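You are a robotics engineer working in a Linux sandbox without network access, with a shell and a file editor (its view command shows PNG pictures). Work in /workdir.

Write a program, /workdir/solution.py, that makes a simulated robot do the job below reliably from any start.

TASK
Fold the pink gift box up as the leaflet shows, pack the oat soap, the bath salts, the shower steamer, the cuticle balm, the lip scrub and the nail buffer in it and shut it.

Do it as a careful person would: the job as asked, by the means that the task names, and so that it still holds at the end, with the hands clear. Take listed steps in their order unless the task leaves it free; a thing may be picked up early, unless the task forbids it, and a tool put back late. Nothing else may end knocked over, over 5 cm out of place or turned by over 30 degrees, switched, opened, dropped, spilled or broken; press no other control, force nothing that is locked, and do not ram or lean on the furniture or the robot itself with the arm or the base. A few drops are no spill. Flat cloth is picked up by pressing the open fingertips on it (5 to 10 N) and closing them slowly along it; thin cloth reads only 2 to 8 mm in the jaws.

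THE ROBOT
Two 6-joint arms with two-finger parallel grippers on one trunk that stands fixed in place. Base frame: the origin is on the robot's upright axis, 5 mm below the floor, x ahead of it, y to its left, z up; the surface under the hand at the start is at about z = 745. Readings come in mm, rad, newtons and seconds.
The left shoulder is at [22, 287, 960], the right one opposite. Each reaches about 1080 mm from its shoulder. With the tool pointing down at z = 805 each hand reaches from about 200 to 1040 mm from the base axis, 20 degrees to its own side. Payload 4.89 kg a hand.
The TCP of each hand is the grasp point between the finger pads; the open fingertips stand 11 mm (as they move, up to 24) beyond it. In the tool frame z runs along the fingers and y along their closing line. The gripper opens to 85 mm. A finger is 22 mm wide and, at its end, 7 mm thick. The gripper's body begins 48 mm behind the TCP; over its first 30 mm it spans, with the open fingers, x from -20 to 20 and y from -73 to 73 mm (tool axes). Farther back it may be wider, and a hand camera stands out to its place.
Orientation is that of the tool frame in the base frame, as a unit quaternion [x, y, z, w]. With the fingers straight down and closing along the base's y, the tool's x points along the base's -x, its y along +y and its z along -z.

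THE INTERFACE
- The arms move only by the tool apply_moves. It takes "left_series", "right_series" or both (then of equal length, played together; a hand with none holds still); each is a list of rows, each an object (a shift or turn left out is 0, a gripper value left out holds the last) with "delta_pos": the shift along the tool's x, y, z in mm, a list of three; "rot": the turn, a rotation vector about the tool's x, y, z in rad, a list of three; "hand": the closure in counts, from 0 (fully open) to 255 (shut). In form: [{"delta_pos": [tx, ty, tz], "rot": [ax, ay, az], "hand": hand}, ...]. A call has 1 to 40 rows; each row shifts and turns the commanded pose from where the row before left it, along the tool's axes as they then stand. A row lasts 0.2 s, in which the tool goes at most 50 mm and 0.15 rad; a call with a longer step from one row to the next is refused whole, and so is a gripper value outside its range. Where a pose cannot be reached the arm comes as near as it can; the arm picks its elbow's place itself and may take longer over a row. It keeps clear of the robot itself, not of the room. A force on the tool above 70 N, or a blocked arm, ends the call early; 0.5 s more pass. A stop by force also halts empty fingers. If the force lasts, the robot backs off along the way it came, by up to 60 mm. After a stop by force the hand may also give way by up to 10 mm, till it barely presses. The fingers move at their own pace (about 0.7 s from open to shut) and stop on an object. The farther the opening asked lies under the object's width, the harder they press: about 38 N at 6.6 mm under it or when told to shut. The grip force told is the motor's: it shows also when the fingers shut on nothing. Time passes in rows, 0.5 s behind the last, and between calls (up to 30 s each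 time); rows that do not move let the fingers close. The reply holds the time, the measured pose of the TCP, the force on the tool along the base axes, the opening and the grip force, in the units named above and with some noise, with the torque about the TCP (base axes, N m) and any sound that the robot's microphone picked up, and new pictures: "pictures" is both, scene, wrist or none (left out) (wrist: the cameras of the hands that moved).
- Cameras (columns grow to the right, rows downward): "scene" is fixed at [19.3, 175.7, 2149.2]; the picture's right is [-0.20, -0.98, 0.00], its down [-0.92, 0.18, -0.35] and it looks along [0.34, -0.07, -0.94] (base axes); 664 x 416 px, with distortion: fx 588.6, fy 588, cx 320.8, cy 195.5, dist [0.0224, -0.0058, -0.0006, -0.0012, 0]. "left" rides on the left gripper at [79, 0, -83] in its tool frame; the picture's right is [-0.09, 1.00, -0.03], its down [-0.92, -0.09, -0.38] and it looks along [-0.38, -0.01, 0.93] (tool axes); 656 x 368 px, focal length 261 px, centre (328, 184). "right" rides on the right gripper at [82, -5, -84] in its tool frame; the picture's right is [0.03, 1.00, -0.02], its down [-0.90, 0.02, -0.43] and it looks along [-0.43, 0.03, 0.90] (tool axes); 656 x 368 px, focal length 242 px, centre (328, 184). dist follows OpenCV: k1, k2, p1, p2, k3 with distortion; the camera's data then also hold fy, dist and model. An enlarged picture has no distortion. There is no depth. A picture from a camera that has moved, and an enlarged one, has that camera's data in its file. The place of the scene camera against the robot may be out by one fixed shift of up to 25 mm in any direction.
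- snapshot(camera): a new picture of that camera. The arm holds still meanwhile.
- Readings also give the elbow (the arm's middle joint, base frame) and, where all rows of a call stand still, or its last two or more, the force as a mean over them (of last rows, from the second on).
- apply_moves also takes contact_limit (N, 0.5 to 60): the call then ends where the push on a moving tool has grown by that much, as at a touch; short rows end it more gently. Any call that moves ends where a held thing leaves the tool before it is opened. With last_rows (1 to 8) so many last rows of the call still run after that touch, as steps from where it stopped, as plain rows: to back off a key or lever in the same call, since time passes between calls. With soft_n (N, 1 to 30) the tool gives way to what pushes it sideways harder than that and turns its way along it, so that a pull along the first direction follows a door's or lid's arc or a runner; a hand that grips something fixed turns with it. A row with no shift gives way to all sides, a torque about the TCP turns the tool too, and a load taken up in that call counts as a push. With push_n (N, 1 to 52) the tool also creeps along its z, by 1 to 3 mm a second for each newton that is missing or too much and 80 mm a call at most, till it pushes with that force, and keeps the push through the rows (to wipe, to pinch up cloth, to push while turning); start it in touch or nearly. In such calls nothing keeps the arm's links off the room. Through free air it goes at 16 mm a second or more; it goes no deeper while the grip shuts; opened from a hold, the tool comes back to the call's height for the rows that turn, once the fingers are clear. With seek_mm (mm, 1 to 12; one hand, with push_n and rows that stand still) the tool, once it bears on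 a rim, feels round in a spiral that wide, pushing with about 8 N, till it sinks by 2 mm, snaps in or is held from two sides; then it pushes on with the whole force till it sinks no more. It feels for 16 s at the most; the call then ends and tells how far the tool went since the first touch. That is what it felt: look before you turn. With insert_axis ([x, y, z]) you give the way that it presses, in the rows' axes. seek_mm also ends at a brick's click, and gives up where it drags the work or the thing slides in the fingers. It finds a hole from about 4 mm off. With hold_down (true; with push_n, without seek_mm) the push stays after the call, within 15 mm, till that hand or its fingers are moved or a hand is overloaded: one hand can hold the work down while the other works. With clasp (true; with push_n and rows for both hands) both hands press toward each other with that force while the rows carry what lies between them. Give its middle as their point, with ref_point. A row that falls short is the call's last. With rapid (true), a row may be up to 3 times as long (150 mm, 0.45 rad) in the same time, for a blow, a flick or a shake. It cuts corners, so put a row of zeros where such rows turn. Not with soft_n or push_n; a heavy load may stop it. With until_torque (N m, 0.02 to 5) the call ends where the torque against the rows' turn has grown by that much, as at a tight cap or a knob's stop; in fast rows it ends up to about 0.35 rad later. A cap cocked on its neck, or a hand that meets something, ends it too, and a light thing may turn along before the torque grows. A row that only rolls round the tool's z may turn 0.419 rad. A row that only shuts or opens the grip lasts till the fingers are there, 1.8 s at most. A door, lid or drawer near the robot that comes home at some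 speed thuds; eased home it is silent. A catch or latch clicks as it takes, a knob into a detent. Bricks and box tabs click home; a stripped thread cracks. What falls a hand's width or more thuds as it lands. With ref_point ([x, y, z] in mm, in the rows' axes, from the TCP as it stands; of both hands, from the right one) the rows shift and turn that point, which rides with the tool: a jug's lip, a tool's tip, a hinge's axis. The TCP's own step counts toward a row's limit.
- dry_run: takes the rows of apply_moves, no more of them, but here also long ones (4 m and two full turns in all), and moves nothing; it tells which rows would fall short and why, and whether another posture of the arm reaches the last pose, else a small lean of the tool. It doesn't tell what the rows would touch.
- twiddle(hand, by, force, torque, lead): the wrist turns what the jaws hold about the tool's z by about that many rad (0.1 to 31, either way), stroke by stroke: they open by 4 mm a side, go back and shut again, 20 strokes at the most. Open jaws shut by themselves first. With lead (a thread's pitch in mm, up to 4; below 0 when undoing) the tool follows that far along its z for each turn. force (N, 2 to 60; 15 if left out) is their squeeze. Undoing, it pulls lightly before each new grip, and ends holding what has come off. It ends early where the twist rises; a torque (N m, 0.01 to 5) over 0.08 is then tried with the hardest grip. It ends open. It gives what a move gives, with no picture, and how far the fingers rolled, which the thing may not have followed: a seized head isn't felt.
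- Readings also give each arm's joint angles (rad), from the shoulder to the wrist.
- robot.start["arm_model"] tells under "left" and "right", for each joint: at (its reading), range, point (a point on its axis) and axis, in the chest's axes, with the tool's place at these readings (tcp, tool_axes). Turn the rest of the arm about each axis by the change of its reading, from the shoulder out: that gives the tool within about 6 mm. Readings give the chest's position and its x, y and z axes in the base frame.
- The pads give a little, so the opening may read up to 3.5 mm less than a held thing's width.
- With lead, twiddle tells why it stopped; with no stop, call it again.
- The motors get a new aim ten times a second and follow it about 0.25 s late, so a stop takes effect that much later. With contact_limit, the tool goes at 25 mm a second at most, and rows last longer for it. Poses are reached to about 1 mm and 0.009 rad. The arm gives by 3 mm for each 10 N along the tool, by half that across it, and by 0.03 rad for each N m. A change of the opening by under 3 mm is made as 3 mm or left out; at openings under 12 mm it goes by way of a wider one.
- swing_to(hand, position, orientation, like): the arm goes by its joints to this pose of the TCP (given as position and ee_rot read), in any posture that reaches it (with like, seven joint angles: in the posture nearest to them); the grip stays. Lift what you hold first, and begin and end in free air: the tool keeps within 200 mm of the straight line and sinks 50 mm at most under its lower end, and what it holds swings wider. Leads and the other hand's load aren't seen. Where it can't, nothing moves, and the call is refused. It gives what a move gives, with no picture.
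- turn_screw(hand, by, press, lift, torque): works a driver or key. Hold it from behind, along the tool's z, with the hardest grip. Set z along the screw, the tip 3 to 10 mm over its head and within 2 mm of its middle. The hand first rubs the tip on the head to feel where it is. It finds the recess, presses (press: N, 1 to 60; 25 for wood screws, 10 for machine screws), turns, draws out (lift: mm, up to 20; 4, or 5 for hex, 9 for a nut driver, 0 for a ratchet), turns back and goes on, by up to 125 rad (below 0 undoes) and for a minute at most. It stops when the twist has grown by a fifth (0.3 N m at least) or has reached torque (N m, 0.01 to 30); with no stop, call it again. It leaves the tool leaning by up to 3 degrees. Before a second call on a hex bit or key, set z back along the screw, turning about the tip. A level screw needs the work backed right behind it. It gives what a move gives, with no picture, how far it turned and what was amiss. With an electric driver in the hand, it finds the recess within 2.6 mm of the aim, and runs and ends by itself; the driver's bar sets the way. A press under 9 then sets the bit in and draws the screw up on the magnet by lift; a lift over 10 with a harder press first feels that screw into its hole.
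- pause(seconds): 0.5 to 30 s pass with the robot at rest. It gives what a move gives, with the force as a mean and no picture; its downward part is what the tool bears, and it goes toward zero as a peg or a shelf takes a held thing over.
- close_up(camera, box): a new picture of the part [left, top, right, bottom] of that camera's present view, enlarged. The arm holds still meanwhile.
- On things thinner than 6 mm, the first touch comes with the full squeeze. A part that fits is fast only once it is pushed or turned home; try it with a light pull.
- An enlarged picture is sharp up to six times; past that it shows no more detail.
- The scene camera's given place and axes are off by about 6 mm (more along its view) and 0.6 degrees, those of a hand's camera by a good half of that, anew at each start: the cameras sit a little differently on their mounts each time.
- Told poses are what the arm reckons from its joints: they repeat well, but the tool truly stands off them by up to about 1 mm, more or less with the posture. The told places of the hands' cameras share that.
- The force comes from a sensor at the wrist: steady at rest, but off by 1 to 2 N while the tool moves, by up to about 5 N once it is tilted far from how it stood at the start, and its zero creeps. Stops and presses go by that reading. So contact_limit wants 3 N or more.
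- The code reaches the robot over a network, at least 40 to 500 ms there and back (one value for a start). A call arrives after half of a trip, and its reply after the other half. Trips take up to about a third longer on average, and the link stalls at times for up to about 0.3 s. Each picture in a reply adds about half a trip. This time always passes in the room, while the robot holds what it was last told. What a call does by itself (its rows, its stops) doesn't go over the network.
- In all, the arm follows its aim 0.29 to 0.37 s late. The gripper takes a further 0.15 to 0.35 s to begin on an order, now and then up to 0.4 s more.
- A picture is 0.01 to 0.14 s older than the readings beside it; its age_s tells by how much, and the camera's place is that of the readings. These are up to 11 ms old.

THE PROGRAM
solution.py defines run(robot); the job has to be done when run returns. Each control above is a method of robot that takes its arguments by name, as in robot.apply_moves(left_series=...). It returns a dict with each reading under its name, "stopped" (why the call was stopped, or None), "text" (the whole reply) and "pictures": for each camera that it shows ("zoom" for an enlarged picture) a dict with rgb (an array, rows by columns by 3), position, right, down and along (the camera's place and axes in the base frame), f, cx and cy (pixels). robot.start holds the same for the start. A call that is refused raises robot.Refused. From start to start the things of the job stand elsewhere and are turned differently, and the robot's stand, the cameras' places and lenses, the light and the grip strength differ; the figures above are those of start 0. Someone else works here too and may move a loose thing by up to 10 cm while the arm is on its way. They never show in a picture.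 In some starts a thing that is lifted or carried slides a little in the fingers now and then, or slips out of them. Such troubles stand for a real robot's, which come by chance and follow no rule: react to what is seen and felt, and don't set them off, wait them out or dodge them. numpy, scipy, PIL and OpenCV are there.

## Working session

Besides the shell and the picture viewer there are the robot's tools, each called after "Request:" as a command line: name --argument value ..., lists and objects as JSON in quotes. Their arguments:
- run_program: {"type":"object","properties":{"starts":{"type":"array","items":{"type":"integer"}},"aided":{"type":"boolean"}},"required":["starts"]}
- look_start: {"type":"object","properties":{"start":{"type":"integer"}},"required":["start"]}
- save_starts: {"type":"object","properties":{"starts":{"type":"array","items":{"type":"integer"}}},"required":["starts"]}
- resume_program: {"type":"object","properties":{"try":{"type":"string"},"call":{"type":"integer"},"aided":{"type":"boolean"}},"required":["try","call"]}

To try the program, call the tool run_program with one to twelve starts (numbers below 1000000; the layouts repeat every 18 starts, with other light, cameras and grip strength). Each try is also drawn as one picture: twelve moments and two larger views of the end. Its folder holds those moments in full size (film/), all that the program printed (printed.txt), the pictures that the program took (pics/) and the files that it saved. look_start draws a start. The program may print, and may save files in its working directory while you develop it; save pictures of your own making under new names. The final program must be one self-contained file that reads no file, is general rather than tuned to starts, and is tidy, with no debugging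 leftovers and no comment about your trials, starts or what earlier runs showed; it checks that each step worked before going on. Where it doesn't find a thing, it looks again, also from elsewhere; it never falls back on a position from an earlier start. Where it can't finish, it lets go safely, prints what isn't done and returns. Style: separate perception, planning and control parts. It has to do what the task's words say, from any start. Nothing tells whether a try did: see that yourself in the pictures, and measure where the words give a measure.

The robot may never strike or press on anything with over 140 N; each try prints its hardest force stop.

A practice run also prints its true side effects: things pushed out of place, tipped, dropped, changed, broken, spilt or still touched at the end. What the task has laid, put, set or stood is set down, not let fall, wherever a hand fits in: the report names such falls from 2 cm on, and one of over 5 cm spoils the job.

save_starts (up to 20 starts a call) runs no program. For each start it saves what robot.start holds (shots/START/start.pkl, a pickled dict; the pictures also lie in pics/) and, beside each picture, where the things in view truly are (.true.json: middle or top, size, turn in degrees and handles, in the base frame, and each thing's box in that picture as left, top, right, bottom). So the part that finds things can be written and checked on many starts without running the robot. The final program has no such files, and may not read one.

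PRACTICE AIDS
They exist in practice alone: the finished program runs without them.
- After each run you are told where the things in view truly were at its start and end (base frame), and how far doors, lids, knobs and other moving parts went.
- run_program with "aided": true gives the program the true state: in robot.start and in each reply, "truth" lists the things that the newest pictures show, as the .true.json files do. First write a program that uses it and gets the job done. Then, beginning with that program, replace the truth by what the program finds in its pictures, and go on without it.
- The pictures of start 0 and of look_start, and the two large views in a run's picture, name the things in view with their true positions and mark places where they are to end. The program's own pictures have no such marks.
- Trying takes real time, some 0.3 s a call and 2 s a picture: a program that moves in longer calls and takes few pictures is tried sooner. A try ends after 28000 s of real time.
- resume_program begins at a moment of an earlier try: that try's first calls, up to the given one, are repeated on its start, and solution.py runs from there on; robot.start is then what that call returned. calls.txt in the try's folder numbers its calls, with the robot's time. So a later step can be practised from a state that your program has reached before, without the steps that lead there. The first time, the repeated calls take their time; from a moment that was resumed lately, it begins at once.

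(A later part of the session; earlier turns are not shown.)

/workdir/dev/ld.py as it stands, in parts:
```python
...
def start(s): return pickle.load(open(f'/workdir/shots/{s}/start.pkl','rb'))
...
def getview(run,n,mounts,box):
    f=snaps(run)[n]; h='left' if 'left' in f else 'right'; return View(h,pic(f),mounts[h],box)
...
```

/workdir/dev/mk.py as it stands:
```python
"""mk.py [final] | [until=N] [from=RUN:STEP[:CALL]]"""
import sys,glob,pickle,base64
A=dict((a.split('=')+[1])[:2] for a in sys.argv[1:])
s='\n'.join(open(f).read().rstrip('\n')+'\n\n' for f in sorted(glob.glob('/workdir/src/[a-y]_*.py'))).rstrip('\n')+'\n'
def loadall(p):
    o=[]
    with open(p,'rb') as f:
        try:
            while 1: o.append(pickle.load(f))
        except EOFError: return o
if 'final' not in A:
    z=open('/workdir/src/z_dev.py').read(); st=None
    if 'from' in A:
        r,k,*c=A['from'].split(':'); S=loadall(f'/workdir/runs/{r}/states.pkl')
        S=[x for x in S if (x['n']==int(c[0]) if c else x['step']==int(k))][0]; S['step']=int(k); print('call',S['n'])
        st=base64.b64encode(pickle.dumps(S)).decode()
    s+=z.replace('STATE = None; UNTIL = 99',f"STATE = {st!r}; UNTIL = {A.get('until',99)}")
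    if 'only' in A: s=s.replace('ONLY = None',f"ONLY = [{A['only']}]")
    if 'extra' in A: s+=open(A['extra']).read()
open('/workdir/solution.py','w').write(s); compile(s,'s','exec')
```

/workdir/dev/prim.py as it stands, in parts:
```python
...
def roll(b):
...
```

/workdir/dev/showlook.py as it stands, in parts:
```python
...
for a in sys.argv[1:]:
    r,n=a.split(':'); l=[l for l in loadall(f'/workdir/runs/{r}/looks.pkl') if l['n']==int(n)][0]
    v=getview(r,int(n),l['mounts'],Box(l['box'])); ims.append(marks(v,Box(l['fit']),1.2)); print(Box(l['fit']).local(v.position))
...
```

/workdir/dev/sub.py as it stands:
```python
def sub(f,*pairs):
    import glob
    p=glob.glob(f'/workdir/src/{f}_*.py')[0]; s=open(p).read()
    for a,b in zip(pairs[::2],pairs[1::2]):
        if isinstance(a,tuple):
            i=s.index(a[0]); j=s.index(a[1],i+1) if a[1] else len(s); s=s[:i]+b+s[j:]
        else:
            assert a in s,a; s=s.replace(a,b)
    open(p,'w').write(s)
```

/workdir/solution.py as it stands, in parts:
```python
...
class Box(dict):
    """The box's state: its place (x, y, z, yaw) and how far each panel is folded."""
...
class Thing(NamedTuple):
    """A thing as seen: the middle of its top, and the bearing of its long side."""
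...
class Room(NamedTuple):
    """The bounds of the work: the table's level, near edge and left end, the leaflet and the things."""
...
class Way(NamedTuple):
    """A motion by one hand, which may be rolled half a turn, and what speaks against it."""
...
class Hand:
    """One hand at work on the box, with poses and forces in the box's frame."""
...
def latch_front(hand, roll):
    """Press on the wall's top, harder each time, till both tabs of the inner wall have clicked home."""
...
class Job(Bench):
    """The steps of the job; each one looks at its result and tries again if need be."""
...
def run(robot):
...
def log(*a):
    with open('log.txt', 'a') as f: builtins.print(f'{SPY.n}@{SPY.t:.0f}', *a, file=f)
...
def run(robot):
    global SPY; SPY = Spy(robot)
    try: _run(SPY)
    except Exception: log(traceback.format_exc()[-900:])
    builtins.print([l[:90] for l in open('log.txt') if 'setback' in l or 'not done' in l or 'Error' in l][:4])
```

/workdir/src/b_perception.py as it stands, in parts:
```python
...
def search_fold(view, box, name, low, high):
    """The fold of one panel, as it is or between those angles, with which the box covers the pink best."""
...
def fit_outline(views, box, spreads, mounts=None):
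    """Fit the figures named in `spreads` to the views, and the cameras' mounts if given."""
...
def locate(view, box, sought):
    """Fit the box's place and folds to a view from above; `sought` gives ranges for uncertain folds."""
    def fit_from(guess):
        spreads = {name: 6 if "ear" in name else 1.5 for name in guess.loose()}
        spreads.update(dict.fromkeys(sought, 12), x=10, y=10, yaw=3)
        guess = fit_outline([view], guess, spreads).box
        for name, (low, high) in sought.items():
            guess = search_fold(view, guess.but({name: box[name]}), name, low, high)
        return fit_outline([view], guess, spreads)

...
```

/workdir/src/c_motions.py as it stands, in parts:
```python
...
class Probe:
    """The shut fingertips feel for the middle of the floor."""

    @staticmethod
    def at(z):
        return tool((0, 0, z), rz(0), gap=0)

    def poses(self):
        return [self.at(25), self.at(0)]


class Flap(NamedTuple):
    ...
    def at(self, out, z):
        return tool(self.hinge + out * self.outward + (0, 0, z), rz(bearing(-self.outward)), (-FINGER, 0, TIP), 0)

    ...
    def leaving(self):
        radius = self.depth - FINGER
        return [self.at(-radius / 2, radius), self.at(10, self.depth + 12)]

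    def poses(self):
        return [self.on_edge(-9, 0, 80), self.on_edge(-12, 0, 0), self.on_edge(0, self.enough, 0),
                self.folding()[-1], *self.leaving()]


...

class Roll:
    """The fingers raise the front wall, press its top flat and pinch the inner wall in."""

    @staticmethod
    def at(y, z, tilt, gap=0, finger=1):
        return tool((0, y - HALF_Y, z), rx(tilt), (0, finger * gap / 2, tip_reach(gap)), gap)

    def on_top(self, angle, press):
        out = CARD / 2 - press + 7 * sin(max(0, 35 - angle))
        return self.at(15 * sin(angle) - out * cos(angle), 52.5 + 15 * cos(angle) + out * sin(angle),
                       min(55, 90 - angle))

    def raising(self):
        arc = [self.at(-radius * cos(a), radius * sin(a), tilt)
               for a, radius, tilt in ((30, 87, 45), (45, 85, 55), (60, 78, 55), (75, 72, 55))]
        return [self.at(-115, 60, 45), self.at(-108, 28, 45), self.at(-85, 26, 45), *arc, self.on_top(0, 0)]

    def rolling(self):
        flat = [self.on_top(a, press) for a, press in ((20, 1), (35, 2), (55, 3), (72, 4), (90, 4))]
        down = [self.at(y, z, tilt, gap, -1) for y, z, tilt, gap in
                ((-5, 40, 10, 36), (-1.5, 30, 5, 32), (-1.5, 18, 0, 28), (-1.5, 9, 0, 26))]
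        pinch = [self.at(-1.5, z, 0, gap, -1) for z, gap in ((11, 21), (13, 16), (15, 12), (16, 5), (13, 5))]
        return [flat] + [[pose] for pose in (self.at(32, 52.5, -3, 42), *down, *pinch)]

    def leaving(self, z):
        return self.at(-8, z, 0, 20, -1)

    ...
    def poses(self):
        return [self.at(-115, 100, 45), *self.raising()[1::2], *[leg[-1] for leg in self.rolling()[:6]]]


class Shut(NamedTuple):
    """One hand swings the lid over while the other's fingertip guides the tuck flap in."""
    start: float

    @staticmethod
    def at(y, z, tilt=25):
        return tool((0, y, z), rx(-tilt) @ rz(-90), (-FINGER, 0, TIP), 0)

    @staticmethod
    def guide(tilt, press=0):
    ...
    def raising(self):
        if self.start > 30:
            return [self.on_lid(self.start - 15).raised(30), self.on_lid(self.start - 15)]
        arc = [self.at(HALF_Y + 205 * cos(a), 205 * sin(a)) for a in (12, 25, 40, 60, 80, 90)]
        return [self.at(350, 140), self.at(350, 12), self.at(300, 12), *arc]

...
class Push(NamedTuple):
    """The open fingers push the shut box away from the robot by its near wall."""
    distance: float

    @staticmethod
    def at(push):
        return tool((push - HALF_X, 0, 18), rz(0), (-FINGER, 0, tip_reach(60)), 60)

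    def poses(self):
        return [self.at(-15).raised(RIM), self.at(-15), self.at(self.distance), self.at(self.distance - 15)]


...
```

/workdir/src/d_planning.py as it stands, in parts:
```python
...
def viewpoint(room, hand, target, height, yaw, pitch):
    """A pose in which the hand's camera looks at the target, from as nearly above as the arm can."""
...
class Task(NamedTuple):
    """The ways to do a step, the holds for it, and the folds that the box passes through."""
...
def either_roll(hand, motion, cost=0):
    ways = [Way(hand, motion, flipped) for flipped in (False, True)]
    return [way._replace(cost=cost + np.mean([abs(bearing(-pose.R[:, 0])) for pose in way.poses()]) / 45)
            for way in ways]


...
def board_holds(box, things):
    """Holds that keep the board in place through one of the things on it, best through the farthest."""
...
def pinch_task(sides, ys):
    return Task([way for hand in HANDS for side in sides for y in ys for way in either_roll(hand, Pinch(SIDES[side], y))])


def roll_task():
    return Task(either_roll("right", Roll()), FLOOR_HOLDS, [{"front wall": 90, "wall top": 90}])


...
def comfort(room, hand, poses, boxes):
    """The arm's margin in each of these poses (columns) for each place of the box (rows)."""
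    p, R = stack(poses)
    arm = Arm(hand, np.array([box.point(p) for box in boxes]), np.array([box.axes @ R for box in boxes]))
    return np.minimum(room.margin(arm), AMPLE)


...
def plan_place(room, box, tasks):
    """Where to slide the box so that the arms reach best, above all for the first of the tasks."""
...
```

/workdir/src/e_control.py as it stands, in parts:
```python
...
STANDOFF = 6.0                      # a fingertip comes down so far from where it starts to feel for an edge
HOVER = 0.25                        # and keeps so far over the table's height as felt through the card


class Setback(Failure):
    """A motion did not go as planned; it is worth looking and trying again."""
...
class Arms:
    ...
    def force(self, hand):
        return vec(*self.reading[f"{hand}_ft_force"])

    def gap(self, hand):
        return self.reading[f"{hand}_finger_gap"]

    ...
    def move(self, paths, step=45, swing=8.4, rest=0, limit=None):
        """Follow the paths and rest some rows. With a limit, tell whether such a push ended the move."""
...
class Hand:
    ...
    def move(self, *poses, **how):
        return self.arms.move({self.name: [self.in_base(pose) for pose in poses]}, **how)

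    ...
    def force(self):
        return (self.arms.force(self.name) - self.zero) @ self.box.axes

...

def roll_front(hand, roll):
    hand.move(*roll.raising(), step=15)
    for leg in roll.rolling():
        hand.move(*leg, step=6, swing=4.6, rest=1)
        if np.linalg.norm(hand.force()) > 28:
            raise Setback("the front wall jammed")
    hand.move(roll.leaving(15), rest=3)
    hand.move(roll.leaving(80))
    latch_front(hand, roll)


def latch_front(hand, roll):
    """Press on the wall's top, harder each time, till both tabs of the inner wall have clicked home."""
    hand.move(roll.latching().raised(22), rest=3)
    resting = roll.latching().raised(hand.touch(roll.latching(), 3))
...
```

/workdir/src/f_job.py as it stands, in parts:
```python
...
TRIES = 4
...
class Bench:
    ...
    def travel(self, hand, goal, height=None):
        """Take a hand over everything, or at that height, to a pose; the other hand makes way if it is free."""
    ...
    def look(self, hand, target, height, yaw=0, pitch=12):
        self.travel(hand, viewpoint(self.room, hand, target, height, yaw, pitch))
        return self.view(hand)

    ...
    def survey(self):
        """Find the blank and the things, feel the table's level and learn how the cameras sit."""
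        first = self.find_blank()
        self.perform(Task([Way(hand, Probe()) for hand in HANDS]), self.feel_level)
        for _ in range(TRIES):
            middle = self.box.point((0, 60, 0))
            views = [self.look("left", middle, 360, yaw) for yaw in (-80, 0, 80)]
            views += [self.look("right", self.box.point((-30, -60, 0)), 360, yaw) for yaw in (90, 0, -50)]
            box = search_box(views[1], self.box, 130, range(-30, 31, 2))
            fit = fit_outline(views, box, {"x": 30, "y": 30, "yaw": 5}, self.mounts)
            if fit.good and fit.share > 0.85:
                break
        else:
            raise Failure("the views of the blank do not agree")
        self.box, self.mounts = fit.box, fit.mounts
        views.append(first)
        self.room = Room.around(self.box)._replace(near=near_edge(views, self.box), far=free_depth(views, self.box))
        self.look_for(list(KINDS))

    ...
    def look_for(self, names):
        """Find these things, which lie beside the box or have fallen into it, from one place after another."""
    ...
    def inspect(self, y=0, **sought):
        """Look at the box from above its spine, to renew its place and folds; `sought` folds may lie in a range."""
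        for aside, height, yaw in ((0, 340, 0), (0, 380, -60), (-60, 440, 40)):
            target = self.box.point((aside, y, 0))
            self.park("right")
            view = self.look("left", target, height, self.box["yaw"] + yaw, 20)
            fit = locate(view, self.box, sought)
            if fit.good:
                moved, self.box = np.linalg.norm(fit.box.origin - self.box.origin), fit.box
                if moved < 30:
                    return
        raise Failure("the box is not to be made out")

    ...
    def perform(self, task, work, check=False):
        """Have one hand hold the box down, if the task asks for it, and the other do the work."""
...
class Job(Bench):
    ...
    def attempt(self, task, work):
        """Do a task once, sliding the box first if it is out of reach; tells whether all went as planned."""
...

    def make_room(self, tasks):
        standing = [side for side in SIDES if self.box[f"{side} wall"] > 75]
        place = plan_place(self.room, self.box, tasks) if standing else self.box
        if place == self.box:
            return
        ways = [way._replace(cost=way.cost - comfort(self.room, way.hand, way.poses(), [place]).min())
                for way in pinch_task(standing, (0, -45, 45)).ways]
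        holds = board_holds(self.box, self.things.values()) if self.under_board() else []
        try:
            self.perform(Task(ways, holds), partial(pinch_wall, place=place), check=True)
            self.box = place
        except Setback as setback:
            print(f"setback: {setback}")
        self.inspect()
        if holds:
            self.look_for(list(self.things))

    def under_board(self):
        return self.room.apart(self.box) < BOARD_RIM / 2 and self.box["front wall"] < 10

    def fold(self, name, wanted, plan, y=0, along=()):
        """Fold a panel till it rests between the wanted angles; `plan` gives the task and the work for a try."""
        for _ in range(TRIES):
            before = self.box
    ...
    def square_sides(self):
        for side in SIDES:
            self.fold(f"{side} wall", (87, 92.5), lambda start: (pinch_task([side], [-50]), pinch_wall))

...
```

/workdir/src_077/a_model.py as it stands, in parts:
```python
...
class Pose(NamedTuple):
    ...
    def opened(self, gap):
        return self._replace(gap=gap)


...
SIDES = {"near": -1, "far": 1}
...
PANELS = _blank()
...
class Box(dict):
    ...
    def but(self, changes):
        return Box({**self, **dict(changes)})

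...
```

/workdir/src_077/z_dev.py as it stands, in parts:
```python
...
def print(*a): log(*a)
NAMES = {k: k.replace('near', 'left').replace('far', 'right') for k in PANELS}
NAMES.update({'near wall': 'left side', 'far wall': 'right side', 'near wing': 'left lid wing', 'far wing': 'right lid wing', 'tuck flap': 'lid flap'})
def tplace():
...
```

View /tmp/a.png

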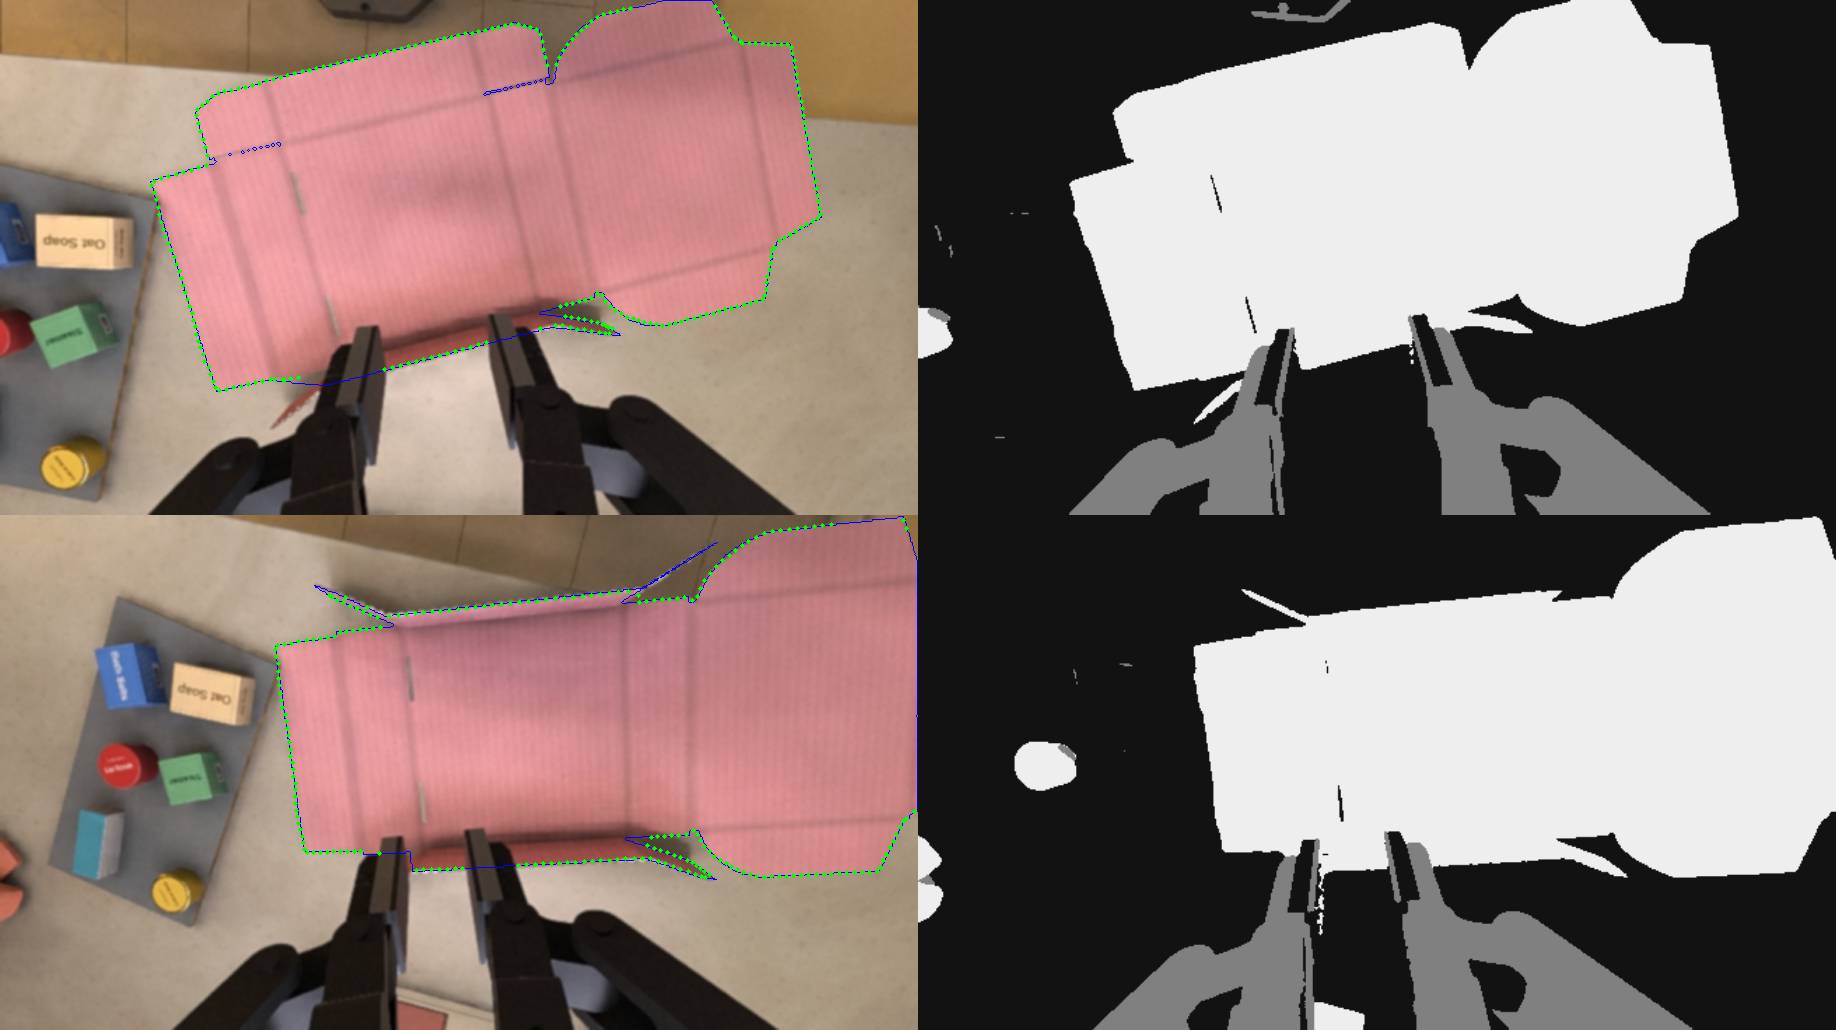

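```bash
cd /workdir && cp -r src src_078
python3 - <<'E'
exec(open('dev/sub.py').read())
sub('c', ('class Roll:', '    @staticmethod\n    def at(y, z, tilt, gap=0'), '''class Roll(NamedTuple):
    """The fingers raise the front wall, press its top flat and pinch the inner wall in."""
    creased: bool

''',
('    def rolling(self):', '    def leaving(self, z):'), '''    def straddling(self):
        """Once creased, the inner wall no longer keeps the front wall up, so the outer finger has to."""
        if not self.creased:
            return [self.at(32, 52.5, -3, 42), self.at(-5, 40, 10, 36, -1)]
        return [self.at(y, z, tilt, gap, -1) for y, z, tilt, gap in
                ((-10, 95, 20, 0), (-70, 80, 45, 42), (-70, 34, 45, 42), (-25, 34, 45, 42),
                 (-1.5, 40, 30, 42), (-1.5, 36, 10, 36))]

    def rolling(self):
        flat = [self.on_top(a, press) for a, press in ((20, 1), (35, 2), (55, 3), (72, 4), (90, 4))]
        down = [self.at(-1.5, z, tilt, gap, -1) for z, tilt, gap in ((30, 5, 32), (18, 0, 28))]
        return [flat] + [[pose] for pose in self.straddling() + down]

    def pinching(self):
        """The pads slide upward as they close, which lifts the inner wall's tabs over the floor."""
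        return [[self.at(-1.5, z, 0, gap, -1)] for z, gap in ((9, 26), (11, 21), (13, 16), (15, 12), (16, 5), (13, 5))]

''',
'*[leg[-1] for leg in self.rolling()[:6]]]', '*[leg[-1] for leg in self.rolling()],\n                self.leaving(9)]')
sub('d', '''def roll_task():
    return Task(either_roll("right", Roll()),''', '''def roll_task(creased=False):
    return Task(either_roll("right", Roll(creased)),''')
sub('e', ('def roll_front(', '    hand.move(roll.leaving(15)'), '''def roll_front(hand, roll):
    def follow(legs):
        for leg in legs:
            hand.move(*leg, step=6, swing=4.6, rest=1)
            if np.linalg.norm(hand.force()) > 28:
                raise Setback("the front wall jammed")

    hand.move(*roll.raising(), step=15)
    follow(roll.rolling())
    for _ in range(4):
        follow(roll.pinching())
        if hand.arms.gap(hand.name) < ROLLED_WALL:
            break
''', 'HOVER = 0.25 ', 'ROLLED_WALL = 7.1                   # the jaws read less than this on the fully rolled front wall\nHOVER = 0.25 ')
sub('b', '''        guess = fit_outline([view], guess, spreads).box
        for name, (low, high) in sought.items():
            guess = search_fold(view, guess.but({name: box[name]}), name, low, high)
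''', '''        rough = fit_outline([view], guess, spreads).box
        guess = box.but({key: rough[key] for key in ("x", "y", "yaw", *sought)})
        for name, (low, high) in sought.items():
            guess = search_fold(view, guess.but({name: box[name]}), name, low, high)
''')
sub('f', 'self.travel(hand, viewpoint(self.room, hand, target, height, yaw, pitch))', 'self.travel(hand, viewpoint(self.room, hand, target, height, yaw, pitch).opened(0))',
'self.box["yaw"] + yaw, 20)', 'self.box["yaw"] + yaw, 17)',
'''        for _ in range(TRIES):
            self.square_sides()
            self.attempt(roll_task(), roll_front)''', '''        for earlier in range(TRIES):
            self.square_sides()
            self.attempt(roll_task(creased=earlier > 0), roll_front)''',
('    def make_room(self, tasks):', '    def under_board'), '''    def make_room(self, tasks):
        standing = [side for side in SIDES if self.box[f"{side} wall"] > 75]
        for _ in range(2):
            place = plan_place(self.room, self.box, tasks) if standing else self.box
            if place != self.box:
                self.slide(place, standing)
            if np.linalg.norm(place.origin - self.box.origin) < 10 and abs(place["yaw"] - self.box["yaw"]) < 4:
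                return

    def slide(self, place, sides):
        ways = [way._replace(cost=way.cost - comfort(self.room, way.hand, way.poses(), [place]).min())
                for way in pinch_task(sides, (0, -45, 45)).ways]
        holds = board_holds(self.box, self.things.values()) if self.under_board() else []
        try:
            self.perform(Task(ways, holds), partial(pinch_wall, place=place), check=True)
            self.box = place
        except Setback as setback:
            print(f"setback: {setback}")
        self.inspect()
        if holds:
            self.look_for(list(self.things))

''')
E
sed -i 's/^ROLLED_WALL = 7.1 .*$//' src/e_control.py && python3 - <<'E'
p='/workdir/src/e_control.py'; s=open(p).read()
s=s.replace("edge\n\nHOVER","edge\nHOVER").replace("as felt through the card\n","as felt through the card\nROLLED_WALL = 7.1                   # the jaws read less than this on the fully rolled front wall\n",1)
open(p,'w').write(s)
E
head -12 src/e_control.py; grep -n "asked_gap\|holds(" src/*.py | head -20; for r in 076_start2006 076_start2001; do grep -n " Roll \|^.*front.*jam" runs/$r/log.txt | head -3; grep -E "^[0-9]+ r \[ +0\. +-88\.7 +13\." runs/$r/trace.txt; done
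```

```text
# ========================================================================= control

GIVE = vec(0.15, 0.15, 0.3)         # how far the arm gives for each newton, along the tool's axes
MOST_ROWS = 40
STANDOFF = 6.0                      # a fingertip comes down so far from where it starts to feel for an edge
HOVER = 0.25                        # and keeps so far over the table's height as felt through the card
ROLLED_WALL = 7.1                   # the jaws read less than this on the fully rolled front wall


class Setback(Failure):
    """A motion did not go as planned; it is worth looking and trying again."""

src/d_planning.py:228:def board_holds(box, things):
src/e_control.py:25:        self.asked_gap = dict.fromkeys(HANDS, OPEN)
src/e_control.py:38:    def holds(self, hand):
src/e_control.py:39:        return self.asked_gap[hand] == 0 and self.gap(hand) > 12
src/e_control.py:98:            row["hand"], self.asked_gap[hand] = round(255 * (1 - pose.gap / OPEN)), pose.gap
src/e_control.py:304:        if not hand.arms.holds(hand.name):
src/f_job.py:210:        holds = board_holds(self.box, self.things.values()) if self.under_board() else []
src/f_job.py:304:        if not self.arms.holds("right"):
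src/f_job.py:322:        if self.arms.holds("right"):
55:243@504 Roll right m20 hold[-5. 60.] to45/20 cam135
70:301@611 Roll right m20 hold[-5. 60.] to45/20 cam135
262 r [  0.  -88.7  13. ] off [ 0.1  2.6 -0.2] F [-0.3 11.   0.7] O [-2.2 -4.6 34.1] g 10.4
320 r [  0.  -88.7  13. ] off [-0.6  0.7  2.8] F [-3.4  3.   4.3] O [-2.2 -0.2 33.8] g 6.4
51:215@467 Roll right m20 hold[ 0. 29.] to90/35 cam180
66:273@573 Roll right m20 hold[ 0. 29.] to90/35 cam180
234 r [  0.  -88.7  13. ] off [-1.5  2.1  1.8] F [1.1 6.  0.3] O [-4.   1.  31.6] g 7.6
293 r [  0.  -88.7  13. ] off [-0.9  2.6  2. ] F [1.7 8.1 1.6] O [-0.8  0.6 30.9] g 6.4
```

```bash
cd /workdir && cat > dev/mkx.py <<'E'
"""mkx.py bodyfile RUN:STATECALL:RESUMECALL:FUNC ... -> solution.py that picks the case by the robot's time"""
import sys,pickle,base64,subprocess
exec(open('/workdir/dev/ld.py').read())
C={}
for a in sys.argv[2:]:
    r,sc,rc,f=a.split(':'); S=[x for x in loadall(f'/workdir/runs/{r}/states.pkl') if x['n']==int(sc)][0]
    t=[l for l in open(f'/workdir/runs/{r}/calls.txt') if l.split()[0]==rc][0]; print(t[:80].strip())
    C[float(re.findall(r'\d+\.\d+',t)[0])]=(S,f,int(rc))
x=open(sys.argv[1]).read()+f'''
CASES = pickle.loads(base64.b64decode({base64.b64encode(pickle.dumps(C)).decode()!r}))
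def steps(j):
    global JOB; JOB = j
    s, f, SPY.n = CASES[min(CASES, key=lambda t: abs(t - SPY.start['time']))]
    j.box, j.mounts, j.room, j.things, j.arms.clicks = Box(s['box']), s['mounts'], Room(*s['room']), {{k: Thing(*t) for k, t in s['things'].items()}}, s['clicks']
    return [(f, partial(globals()[f], j))]
Job.steps = steps
'''
open('/tmp/x.py','w').write(x); subprocess.run(['python3','/workdir/dev/mk.py','extra=/tmp/x.py'])
E
cat > dev/x_roll.py <<'E'
def repinch(j):
    way = Way("right", Roll(False)); hand = Hand(j.arms, j.box, way); roll = way.motion; hand.zero = 0 * hand.zero
    for _ in range(3):
        for leg in roll.pinching(): hand.move(*leg, step=6, swing=4.6, rest=1)
        log('gap', j.arms.gap('right'))
        if j.arms.gap('right') < ROLLED_WALL: break
    hand.move(roll.leaving(15), rest=3); hand.move(roll.leaving(80)); latch_front(hand, roll)
def reroll(j):
    j.attempt(roll_task(True), roll_front); j.inspect()
E
python3 dev/mkx.py dev/x_roll.py 078_start2009:215:236:repinch 078_start2009:276:276:reroll 076_start2006:243:262:repinch 076_start2001:215:234:repinch
```

```text
236 520.5 s apply_moves
276 585.7 s snapshot
262 544.4 s apply_moves
234 506.4 s apply_moves
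```

Request:
resume_program --try "078_start2009" --call 236 --aided true

```text
start 2009: the program ran to its end; ended at 529 s after 6 calls; force stops 0; side effects: none; picture: runs/079_start2009/film.png
truly, at the start (base frame, mm): pink gift box middle [420.0, 267.0, 734.0], turned -2.0 degrees; oat soap middle [278.0, 14.0, 749.0], turned 98.0 degrees; pink gift box inside top [420.0, 268.0, 735.0], turned -2.0 degrees; bath salts middle [292.0, -81.0, 751.0], turned -6.0 degrees; shower steamer middle [374.0, 17.0, 751.0], turned -8.0 degrees; cuticle balm middle [346.0, -77.0, 748.0], turned -128.0 degrees; lip scrub middle [448.0, -21.0, 749.0], turned -39.0 degrees; nail buffer middle [460.0, -74.0, 750.0], turned 115.0 degrees; coral towel middle [589.0, -270.0, 755.0], its own corners [[549.0, -157.0, 739.0], [510.0, -264.0, 740.0], [489.0, -383.0, 741.0], [581.0, -176.0, 776.0]], 29% lying open; gift box leaflet middle [712.0, 248.0, 866.0], turned -90.0 degrees; pink gift box right back ear middle [546.0, 378.0, 734.0], turned to 0.0 degrees (shut 90.0, open 0.0); pink gift box right side middle [542.0, 263.0, 734.0], turned to 0.0 degrees (shut 90.0, open 0.0); pink gift box back wall middle [424.0, 383.0, 734.0], turned to -0.0 degrees (shut 90.0, open 0.0); gift board middle [370.0, -43.0, 736.0], turned -90.0 degrees; pink gift box right lid wing middle [541.0, 495.0, 734.0], turned to 0.0 degrees (shut 90.0, open 0.0); pink gift box lid middle [427.0, 495.0, 734.0], turned to 0.0 degrees (shut 90.0, open 0.0)
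truly, at the end (base frame, mm): pink gift box middle [422.0, 306.0, 734.0], turned -1.0 degrees; oat soap middle [278.0, 14.0, 749.0], turned 98.0 degrees; pink gift box inside top [422.0, 307.0, 735.0], turned -1.0 degrees; bath salts middle [292.0, -81.0, 751.0], turned -6.0 degrees; shower steamer middle [374.0, 17.0, 751.0], turned -8.0 degrees; cuticle balm middle [346.0, -77.0, 748.0], turned -128.0 degrees; lip scrub middle [448.0, -21.0, 749.0], turned -39.0 degrees; nail buffer middle [460.0, -74.0, 750.0], turned 115.0 degrees; pink gift box inner wall middle [420.0, 211.0, 787.0], turned to 52.4 degrees (shut 90.0, open 0.0); pink gift box wall top middle [420.0, 186.0, 777.0], turned to 58.0 degrees (shut 90.0, open 0.0); pink gift box front wall middle [420.0, 201.0, 755.0], turned to 52.0 degrees (shut 90.0, open 0.0); pink gift box right front ear middle [487.0, 218.0, 760.0], turned to 89.3 degrees (shut 90.0, open 0.0); pink gift box left front ear middle [354.0, 220.0, 760.0], turned to 89.5 degrees (shut 90.0, open 0.0); pink gift box back wall middle [424.0, 422.0, 734.0], turned to 0.0 degrees (shut 90.0, open 0.0); pink gift box left side middle [326.0, 308.0, 760.0], turned to 90.5 degrees (shut 90.0, open 0.0); pink gift box right side middle [517.0, 305.0, 760.0], turned to 90.3 degrees (shut 90.0, open 0.0)
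truly, parts that move: pink gift box right back ear turns from 90 (shut) to 0 (open) degrees: 0 at the start, -52.1 to 0 on the way, -27.6 at the end; pink gift box right side turns from 90 (shut) to 0 (open) degrees: 0 at the start, 0 to 155.4 on the way, 90.3 at the end; pink gift box back wall turns from 90 (shut) to 0 (open) degrees: -0 at the start, -0.2 to -0 on the way, 0 at the end; pink gift box right lid wing turns from 90 (shut) to 0 (open) degrees: 0 at the start, 0 to 0 on the way, 0 at the end; pink gift box lid turns from 90 (shut) to 0 (open) degrees: 0 at the start, 0 to 0 on the way, -0 at the end; pink gift box right front ear turns from 90 (shut) to 0 (open) degrees: -0 at the start, -52.1 to 153.1 on the way, 89.3 at the end; pink gift box front wall turns from 90 (shut) to 0 (open) degrees: -0 at the start, -0 to 90.5 on the way, 52 at the end; pink gift box left side turns from 90 (shut) to 0 (open) degrees: 0 at the start, 0 to 153.2 on the way, 90.5 at the end
['239@525 not done, because an arm fell short of its goal: repinch\n']
```

Request:
resume_program --try "078_start2009" --call 276 --aided true

```text
start 2009: the program ran to its end; ended at 674 s after 51 calls; force stops 0; side effects: none; picture: runs/080_start2009/film.png
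truly, at the start (base frame, mm): pink gift box middle [420.0, 267.0, 734.0], turned -2.0 degrees; oat soap middle [278.0, 14.0, 749.0], turned 98.0 degrees; pink gift box inside top [420.0, 268.0, 735.0], turned -2.0 degrees; bath salts middle [292.0, -81.0, 751.0], turned -6.0 degrees; shower steamer middle [374.0, 17.0, 751.0], turned -8.0 degrees; cuticle balm middle [346.0, -77.0, 748.0], turned -128.0 degrees; lip scrub middle [448.0, -21.0, 749.0], turned -39.0 degrees; nail buffer middle [460.0, -74.0, 750.0], turned 115.0 degrees; coral towel middle [589.0, -270.0, 755.0], its own corners [[549.0, -157.0, 739.0], [510.0, -264.0, 740.0], [489.0, -383.0, 741.0], [581.0, -176.0, 776.0]], 29% lying open; gift box leaflet middle [712.0, 248.0, 866.0], turned -90.0 degrees; pink gift box right back ear middle [546.0, 378.0, 734.0], turned to 0.0 degrees (shut 90.0, open 0.0); pink gift box right side middle [542.0, 263.0, 734.0], turned to 0.0 degrees (shut 90.0, open 0.0); pink gift box back wall middle [424.0, 383.0, 734.0], turned to -0.0 degrees (shut 90.0, open 0.0); gift board middle [370.0, -43.0, 736.0], turned -90.0 degrees; pink gift box right lid wing middle [541.0, 495.0, 734.0], turned to 0.0 degrees (shut 90.0, open 0.0); pink gift box lid middle [427.0, 495.0, 734.0], turned to 0.0 degrees (shut 90.0, open 0.0)
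truly, at the end (base frame, mm): pink gift box middle [422.0, 305.0, 734.0], turned -1.0 degrees; oat soap middle [278.0, 14.0, 749.0], turned 98.0 degrees; pink gift box inside top [422.0, 307.0, 735.0], turned -1.0 degrees; bath salts middle [292.0, -81.0, 751.0], turned -6.0 degrees; shower steamer middle [374.0, 17.0, 751.0], turned -8.0 degrees; cuticle balm middle [346.0, -77.0, 748.0], turned -128.0 degrees; lip scrub middle [448.0, -21.0, 749.0], turned -39.0 degrees; nail buffer middle [460.0, -74.0, 750.0], turned 115.0 degrees; coral towel middle [589.0, -270.0, 755.0], its own corners [[549.0, -157.0, 739.0], [510.0, -264.0, 740.0], [489.0, -383.0, 741.0], [581.0, -176.0, 776.0]], 29% lying open; pink gift box right back ear middle [533.0, 415.0, 760.0], turned to -27.6 degrees (shut 90.0, open 0.0); pink gift box right lid wing middle [540.0, 535.0, 734.0], turned to 0.0 degrees (shut 90.0, open 0.0); pink gift box lid middle [426.0, 533.0, 734.0], turned to -0.0 degrees (shut 90.0, open 0.0); pink gift box back wall middle [424.0, 421.0, 734.0], turned to 0.0 degrees (shut 90.0, open 0.0); pink gift box right side middle [518.0, 304.0, 760.0], turned to 90.1 degrees (shut 90.0, open 0.0); gift board middle [370.0, -43.0, 736.0], turned -90.0 degrees; pink gift box left back ear middle [318.0, 420.0, 760.0], turned to -21.6 degrees (shut 90.0, open 0.0)
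truly, parts that move: pink gift box right back ear turns from 90 (shut) to 0 (open) degrees: 0 at the start, -27.6 to 0 on the way, -27.6 at the end; pink gift box right side turns from 90 (shut) to 0 (open) degrees: 0 at the start, 0 to 90.3 on the way, 90.1 at the end; pink gift box back wall turns from 90 (shut) to 0 (open) degrees: -0 at the start, -0 to -0 on the way, 0 at the end; pink gift box right lid wing turns from 90 (shut) to 0 (open) degrees: 0 at the start, 0 to 0 on the way, 0 at the end; pink gift box lid turns from 90 (shut) to 0 (open) degrees: 0 at the start, 0 to 0 on the way, -0 at the end; pink gift box inner wall turns from 90 (shut) to 0 (open) degrees: 90.4 at the start, 52.9 to 105.7 on the way, 90.2 at the end; pink gift box front wall turns from 90 (shut) to 0 (open) degrees: 89.2 at the start, 51.4 to 90.2 on the way, 89.5 at the end; pink gift box wall top turns from 90 (shut) to 0 (open) degrees: 80.6 at the start, 58 to 89 on the way, 89 at the end
[]
```

```bash
cd /workdir && cat runs/079_start2009/log.txt runs/079_start2009/trace.txt | cut -c1-220; echo; grep -v "touch\|press" runs/080_start2009/log.txt | cut -c1-150; sed -n 5,32p runs/080_start2009/trace.txt | sed 's/ O \[.*\]//'
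```

```text
239@525   ASTRAY right [419.8 225.4 768.1] [ 0.7 -3.9 -2.1] [-1.   0.   0.1] [-0.1  0.   0.4] [0.88, 0.834, 0.0, 1.382, 2.203, 1.581, 0.894]
239@525 not done, because an arm fell short of its goal: repinch
242@529   ASTRAY left [422.5 348.8 821.9] [ -1.2  -2.6 -11.5] [ 0.3  0.1 -0.1] [0.1 0.5 0. ] [-0.548, 0.122, 0.0, 2.487, 2.251, 1.066, -0.658]
242@529 the hands stay where they are, because an arm fell short of its goal
237 r [  0.  -78.2   8.3] off [ 1.  -3.9 -2.1] F [ 0.  -0.7  0.3] O [-3.2  2.  39.1] g 26.2

276@0 Roll right m20 hold[ 0. 29.] to90/35 cam180
283@599   confirm 129 0.82 ['err[-0.4,-0.9,-0.1]']
316@656   TXT heard: click, click
326@670 look 198 0.81 at[422,305,-1] err[-0.1,-0.8,-0.2] fw=74/90 wt=12/89 iw=14/90 nfe=105/90 nbe=-20 ffe=109 fbe=-26/-28
326@670 done: reroll
284 r [  0.  -94.5  67.5] off [-1.6 -0.3  0.7] F [ 0.4 -0.4 -0.2] g 0.0
285 r [  0.  -74.7  49.2] off [-1.2 -0.2  5.5] F [-2.4 -2.   8.9] g 0.0
286 r [  0.  -99.7  95. ] off [-1.4 -0.4  0.7] F [-0.9 -0.5 -0.2] g 0.0
287 r [   0.  -143.3   93.3] off [-1.5  0.   0.3] F [-0.3 -0.1 -0.4] g 42.0
288 r [   0.  -143.3   47.3] off [-0.8 -0.5  0.1] F [-0.3 -0.4  0.2] g 42.0
289 r [  0.  -98.3  47.3] off [-1.4 -0.2 -0. ] F [ 0.1 -0.9 -0.5] g 42.0
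290 r [  0.  -71.9  48.6] off [-1.  -0.  -0.9] F [-1.1 -1.8 -1. ] g 42.3
291 r [  0.  -73.2  37.6] off [-1.2 -0.2  0. ] F [-1.3 -1.4 -0.4] g 36.8
292 r [  0.  -75.2  30.3] off [-1.5 -0.1  0.4] F [-0.8 -1.   1.1] g 31.8
293 r [  0.  -77.2  17.2] off [-1.5 -0.3 -0.1] F [-2.8  0.2  0.4] g 28.0
294 r [  0.  -78.2   8.3] off [-0.8  0.5  0.1] F [-1.3 -0.1 -0.2] g 25.2
295 r [  0.  -80.7  10.6] off [-1.1  0.5  0.2] F [-2.6  1.  -0.4] g 21.7
296 r [  0.  -83.2  12.8] off [-1.1  0.5  0.1] F [-2.   0.9 -1.3] g 16.8
297 r [  0.  -85.2  14.9] off [-1.4  1.4 -0.9] F [-1.4  6.7 -4.5] g 13.6
298 r [  0.  -88.7  16. ] off [-1.3  2.3 -1.1] F [-1.3  7.3 -0.8] g 7.7
299 r [  0.  -88.7  13. ] off [-1.4  2.   1.9] F [-3.   6.4  1.2] g 7.3
300 r [  0.  -78.2   8.3] off [-1.2  0.4  0.4] F [-2.  -0.5 -0.2] g 26.2
301 r [  0.  -80.7  10.6] off [-1.2  0.6  0.3] F [-1.8  0.2 -0.6] g 21.7
302 r [  0.  -83.2  12.8] off [-1.5  0.4 -0. ] F [-1.   0.6 -0.6] g 16.8
303 r [  0.  -85.2  14.9] off [-1.5  0.3 -0. ] F [-1.5  2.5 -1.3] g 12.2
304 r [  0.  -88.7  16. ] off [-1.4  2.1 -0.8] F [-0.8  6.5 -0.3] g 7.7
305 r [  0.  -88.7  13. ] off [-1.4  1.9  2.2] F [-3.7  3.3  1.7] g 7.3
306 r [  0.  -78.2   8.3] off [-1.7 -0.2  0.6] F [-1.9 -1.  -0.4] g 25.9
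307 r [  0.  -80.7  10.6] off [-1.3  0.5  0.2] F [-1.9 -0.7 -0.2] g 20.6
308 r [  0.  -83.2  12.8] off [-1.3  0.3  0.2] F [-1.8 -0.4 -0.4] g 16.1
309 r [  0.  -85.2  14.9] off [-1.5  0.5  0.3] F [-1.8 -0.3 -0.5] g 11.9
310 r [  0.  -88.7  16. ] off [-1.2  1.5  0. ] F [-0.9  4.2 -0.6] g 6.3
311 r [  0.  -88.7  13. ] off [-1.2  1.5  2.9] F [-4.   3.   3.3] g 6.3
```

```bash
cd /workdir && sed -i 's/    for _ in range(3):/    j.arms.aim["right"] = hand.in_base(roll.pinching()[-1][0])\n    for _ in range(3):/' dev/x_roll.py && python3 dev/mkx.py dev/x_roll.py 078_start2009:215:236:repinch 078_start2009:276:276:reroll 076_start2006:243:262:repinch 076_start2001:215:234:repinch
```

```text
236 520.5 s apply_moves
276 585.7 s snapshot
262 544.4 s apply_moves
234 506.4 s apply_moves
```

Request:
resume_program --try "078_start2009" --call 236 --aided true

```text
start 2009: the program ran to its end; ended at 577 s after 40 calls; force stops 0; side effects: none; picture: runs/081_start2009/film.png
truly, at the start (base frame, mm): pink gift box middle [420.0, 267.0, 734.0], turned -2.0 degrees; oat soap middle [278.0, 14.0, 749.0], turned 98.0 degrees; pink gift box inside top [420.0, 268.0, 735.0], turned -2.0 degrees; bath salts middle [292.0, -81.0, 751.0], turned -6.0 degrees; shower steamer middle [374.0, 17.0, 751.0], turned -8.0 degrees; cuticle balm middle [346.0, -77.0, 748.0], turned -128.0 degrees; lip scrub middle [448.0, -21.0, 749.0], turned -39.0 degrees; nail buffer middle [460.0, -74.0, 750.0], turned 115.0 degrees; coral towel middle [589.0, -270.0, 755.0], its own corners [[549.0, -157.0, 739.0], [510.0, -264.0, 740.0], [489.0, -383.0, 741.0], [581.0, -176.0, 776.0]], 29% lying open; gift box leaflet middle [712.0, 248.0, 866.0], turned -90.0 degrees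; pink gift box right back ear middle [546.0, 378.0, 734.0], turned to 0.0 degrees (shut 90.0, open 0.0); pink gift box right side middle [542.0, 263.0, 734.0], turned to 0.0 degrees (shut 90.0, open 0.0); pink gift box back wall middle [424.0, 383.0, 734.0], turned to -0.0 degrees (shut 90.0, open 0.0); gift board middle [370.0, -43.0, 736.0], turned -90.0 degrees; pink gift box right lid wing middle [541.0, 495.0, 734.0], turned to 0.0 degrees (shut 90.0, open 0.0); pink gift box lid middle [427.0, 495.0, 734.0], turned to 0.0 degrees (shut 90.0, open 0.0)
truly, at the end (base frame, mm): pink gift box middle [422.0, 301.0, 734.0], turned -1.0 degrees; oat soap middle [278.0, 14.0, 749.0], turned 98.0 degrees; pink gift box inside top [422.0, 302.0, 735.0], turned -1.0 degrees; bath salts middle [292.0, -81.0, 751.0], turned -6.0 degrees; shower steamer middle [374.0, 17.0, 751.0], turned -8.0 degrees; cuticle balm middle [346.0, -77.0, 748.0], turned -128.0 degrees; lip scrub middle [448.0, -21.0, 749.0], turned -39.0 degrees; nail buffer middle [460.0, -74.0, 750.0], turned 115.0 degrees; coral towel middle [589.0, -270.0, 755.0], its own corners [[549.0, -157.0, 739.0], [510.0, -264.0, 740.0], [489.0, -383.0, 741.0], [581.0, -176.0, 776.0]], 29% lying open; pink gift box right lid wing middle [539.0, 531.0, 734.0], turned to 0.0 degrees (shut 90.0, open 0.0); pink gift box lid middle [426.0, 529.0, 734.0], turned to -0.0 degrees (shut 90.0, open 0.0); pink gift box back wall middle [424.0, 417.0, 734.0], turned to 0.0 degrees (shut 90.0, open 0.0); pink gift box right side middle [518.0, 299.0, 760.0], turned to 90.2 degrees (shut 90.0, open 0.0); gift board middle [370.0, -43.0, 736.0], turned -90.0 degrees; pink gift box left back ear middle [318.0, 416.0, 760.0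], turned to -21.6 degrees (shut 90.0, open 0.0)
truly, parts that move: pink gift box right back ear turns from 90 (shut) to 0 (open) degrees: 0 at the start, -27.6 to 0 on the way, -27.6 at the end; pink gift box right side turns from 90 (shut) to 0 (open) degrees: 0 at the start, 0 to 90.3 on the way, 90.2 at the end; pink gift box back wall turns from 90 (shut) to 0 (open) degrees: -0 at the start, -0.3 to 0.1 on the way, 0 at the end; pink gift box right lid wing turns from 90 (shut) to 0 (open) degrees: 0 at the start, 0 to 0 on the way, 0 at the end; pink gift box lid turns from 90 (shut) to 0 (open) degrees: 0 at the start, 0 to 0 on the way, -0 at the end; pink gift box inner wall turns from 90 (shut) to 0 (open) degrees: 90.4 at the start, 73.2 to 105.2 on the way, 104.3 at the end; pink gift box front wall turns from 90 (shut) to 0 (open) degrees: 89.2 at the start, 88.5 to 90.5 on the way, 89.6 at the end; pink gift box wall top turns from 90 (shut) to 0 (open) degrees: 80.6 at the start, 72.5 to 84.8 on the way, 73.4 at the end
[]
```

```bash
cd /workdir && cat runs/081_start2009/log.txt runs/081_start2009/trace.txt | sed 's/ O \[.*\]//' | cut -c1-120 | head -32; cat > dev/looks_eval.py <<'E'
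exec(open('/workdir/dev/ld.py').read())
import os
NAMES = {k: k.replace('near', 'left').replace('far', 'right') for k in PANELS}
NAMES.update({'near wall': 'left side', 'far wall': 'right side', 'near wing': 'left lid wing', 'far wing': 'right lid wing', 'tuck flap': 'lid flap'})
for d in sorted(sum([glob.glob(f'/workdir/runs/{r}*') for r in sys.argv[1:]],[])):
    run=d.split('/')[-1]
    if not os.path.exists(d+'/looks.pkl'): continue
    for l in loadall(d+'/looks.pkl'):
        b=Box(l['box']); f=locate(getview(run,l['n'],l['mounts'],b),b,l['sought']); o=l['fit']
        diff=[(k,round(b[k]),round(o[k]),round(f.box[k]),l['T'].get(NAMES.get(k),{}).get('now')) for k in o if abs(o[k]-f.box[k])>(8 if 'ear' in k else 2.5 if k in PANELS else 1)]
        if diff: print(run,l['n'],f'{f.share:.2f}',diff,flush=True)
E
timeout 560 python3 dev/looks_eval.py 078 2>&1 | cut -c1-200 | head -40
```

```text
241@528   STOP stopped in row 2 (right hand): the held thing left the tool; the commanded pose is now the measured one
243@530 gap 10.1
249@539 gap 7.7
255@547 gap 7.7
260@554   touch right 0.6
263@557   press [-1. -1. 12.]
267@561   press [-4.  1. 25.]
271@566   press [-5. -3. 45.]
273@568 done: repinch
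237 r [  0.  -78.2   8.3] off [-0.4  0.5  0.5] F [0.6 0.1 0.7] g 26.9
238 r [  0.  -80.7  10.6] off [-0.1  0.2  0.2] F [-0.5  0.3  0.9] g 20.6
239 r [  0.  -83.2  12.8] off [-0.   0.3  0.3] F [ 0.4  0.8 -0.6] g 16.4
240 r [  0.  -85.2  14.9] off [-0.2  1.4 -0.8] F [ 0.5  5.5 -0.3] g 14.0
242 r [  0.  -88.7  16. ] off [-0.3  1.9 -0.9] F [-0.3  4.  -0.2] g 10.1
243 r [  0.  -88.7  13. ] off [-0.2  1.8  1.7] F [-2.6  2.3  3.8] g 10.1
244 r [  0.  -78.2   8.3] off [ 0.3 -0.4 -0.4] F [-0.2 -0.6 -0.2] g 26.2
245 r [  0.  -80.7  10.6] off [ 0.7 -0.1 -0. ] F [ 0.1 -1.1  0.4] g 21.7
246 r [  0.  -83.2  12.8] off [-0.   0.5 -0.5] F [-0.1 -1.7 -1.1] g 16.8
247 r [  0.  -85.2  14.9] off [ 0.4 -0.2 -0.5] F [ 0.4 -1.6 -0.3] g 11.9
248 r [  0.  -88.7  16. ] off [ 0.5  0.6 -0.4] F [0.1 2.4 0.2] g 8.4
249 r [  0.  -88.7  13. ] off [0.5 0.5 2.6] F [-1.6 -1.   6.6] g 7.7
250 r [  0.  -78.2   8.3] off [-0.2 -0.4 -0.6] F [-0.3 -1.1  0. ] g 26.2
251 r [  0.  -80.7  10.6] off [ 0.5  0.5 -0.8] F [-0.3 -0.8 -0.9] g 21.7
252 r [  0.  -83.2  12.8] off [ 0.9  0.3 -0.1] F [-0.1 -0.4 -0.2] g 15.7
253 r [  0.  -85.2  14.9] off [ 0.1 -0.1 -0.3] F [ 0.  -0.1 -0.4] g 11.5
254 r [  0.  -88.7  16. ] off [ 0.   0.6 -0.8] F [-0.3  2.5  0.1] g 7.7
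255 r [  0.  -88.7  13. ] off [0.  0.7 2.2] F [-0.7 -0.5  4.1] g 7.7
256 r [  0.  -87.7  14.7] off [ 0.  -0.4 -0.3] F [-0.3 -0.3  0.4] g 20.3
257 r [  0.  -87.7  79.7] off [0.1 0.3 0.1] F [ 0.1 -0.4 -0.4] g 20.3
258 r [  0.  -83.2  75.8] off [ 0.6  0.2 -0.1] F [ 0.1 -0.6  0.2] g 0.0
259 r [  0.  -83.2  56.8] off [ 0.1 -0.1  0.2] F [ 0.  -0.4  0.4] g 0.0
260 r [  0.  -83.2  46.8] off [ 0.2 -0.1  7.6] F [-0.1 -0.4  1.6] g 0.0
078_start2005 139 0.91 [('near back ear', -17, -24, -12, None)]
078_start2010 78 0.98 [('far front ear', -25, 21, -25, -24.2)]
078_start2010 155 0.95 [('near front ear', 90, 102, 93, 91.0)]
```

```bash
cd /workdir && python3 - <<'E'
exec(open('dev/sub.py').read())
sub('c','(15, 12), (16, 5), (13, 5))]','(15, 12), (16, 0), (13, 0))]')
E
python3 dev/mkx.py dev/x_roll.py 078_start2009:215:236:repinch 078_start2009:276:276:reroll 076_start2006:243:262:repinch 076_start2001:215:234:repinch
```

```text
236 520.5 s apply_moves
276 585.7 s snapshot
262 544.4 s apply_moves
234 506.4 s apply_moves
```

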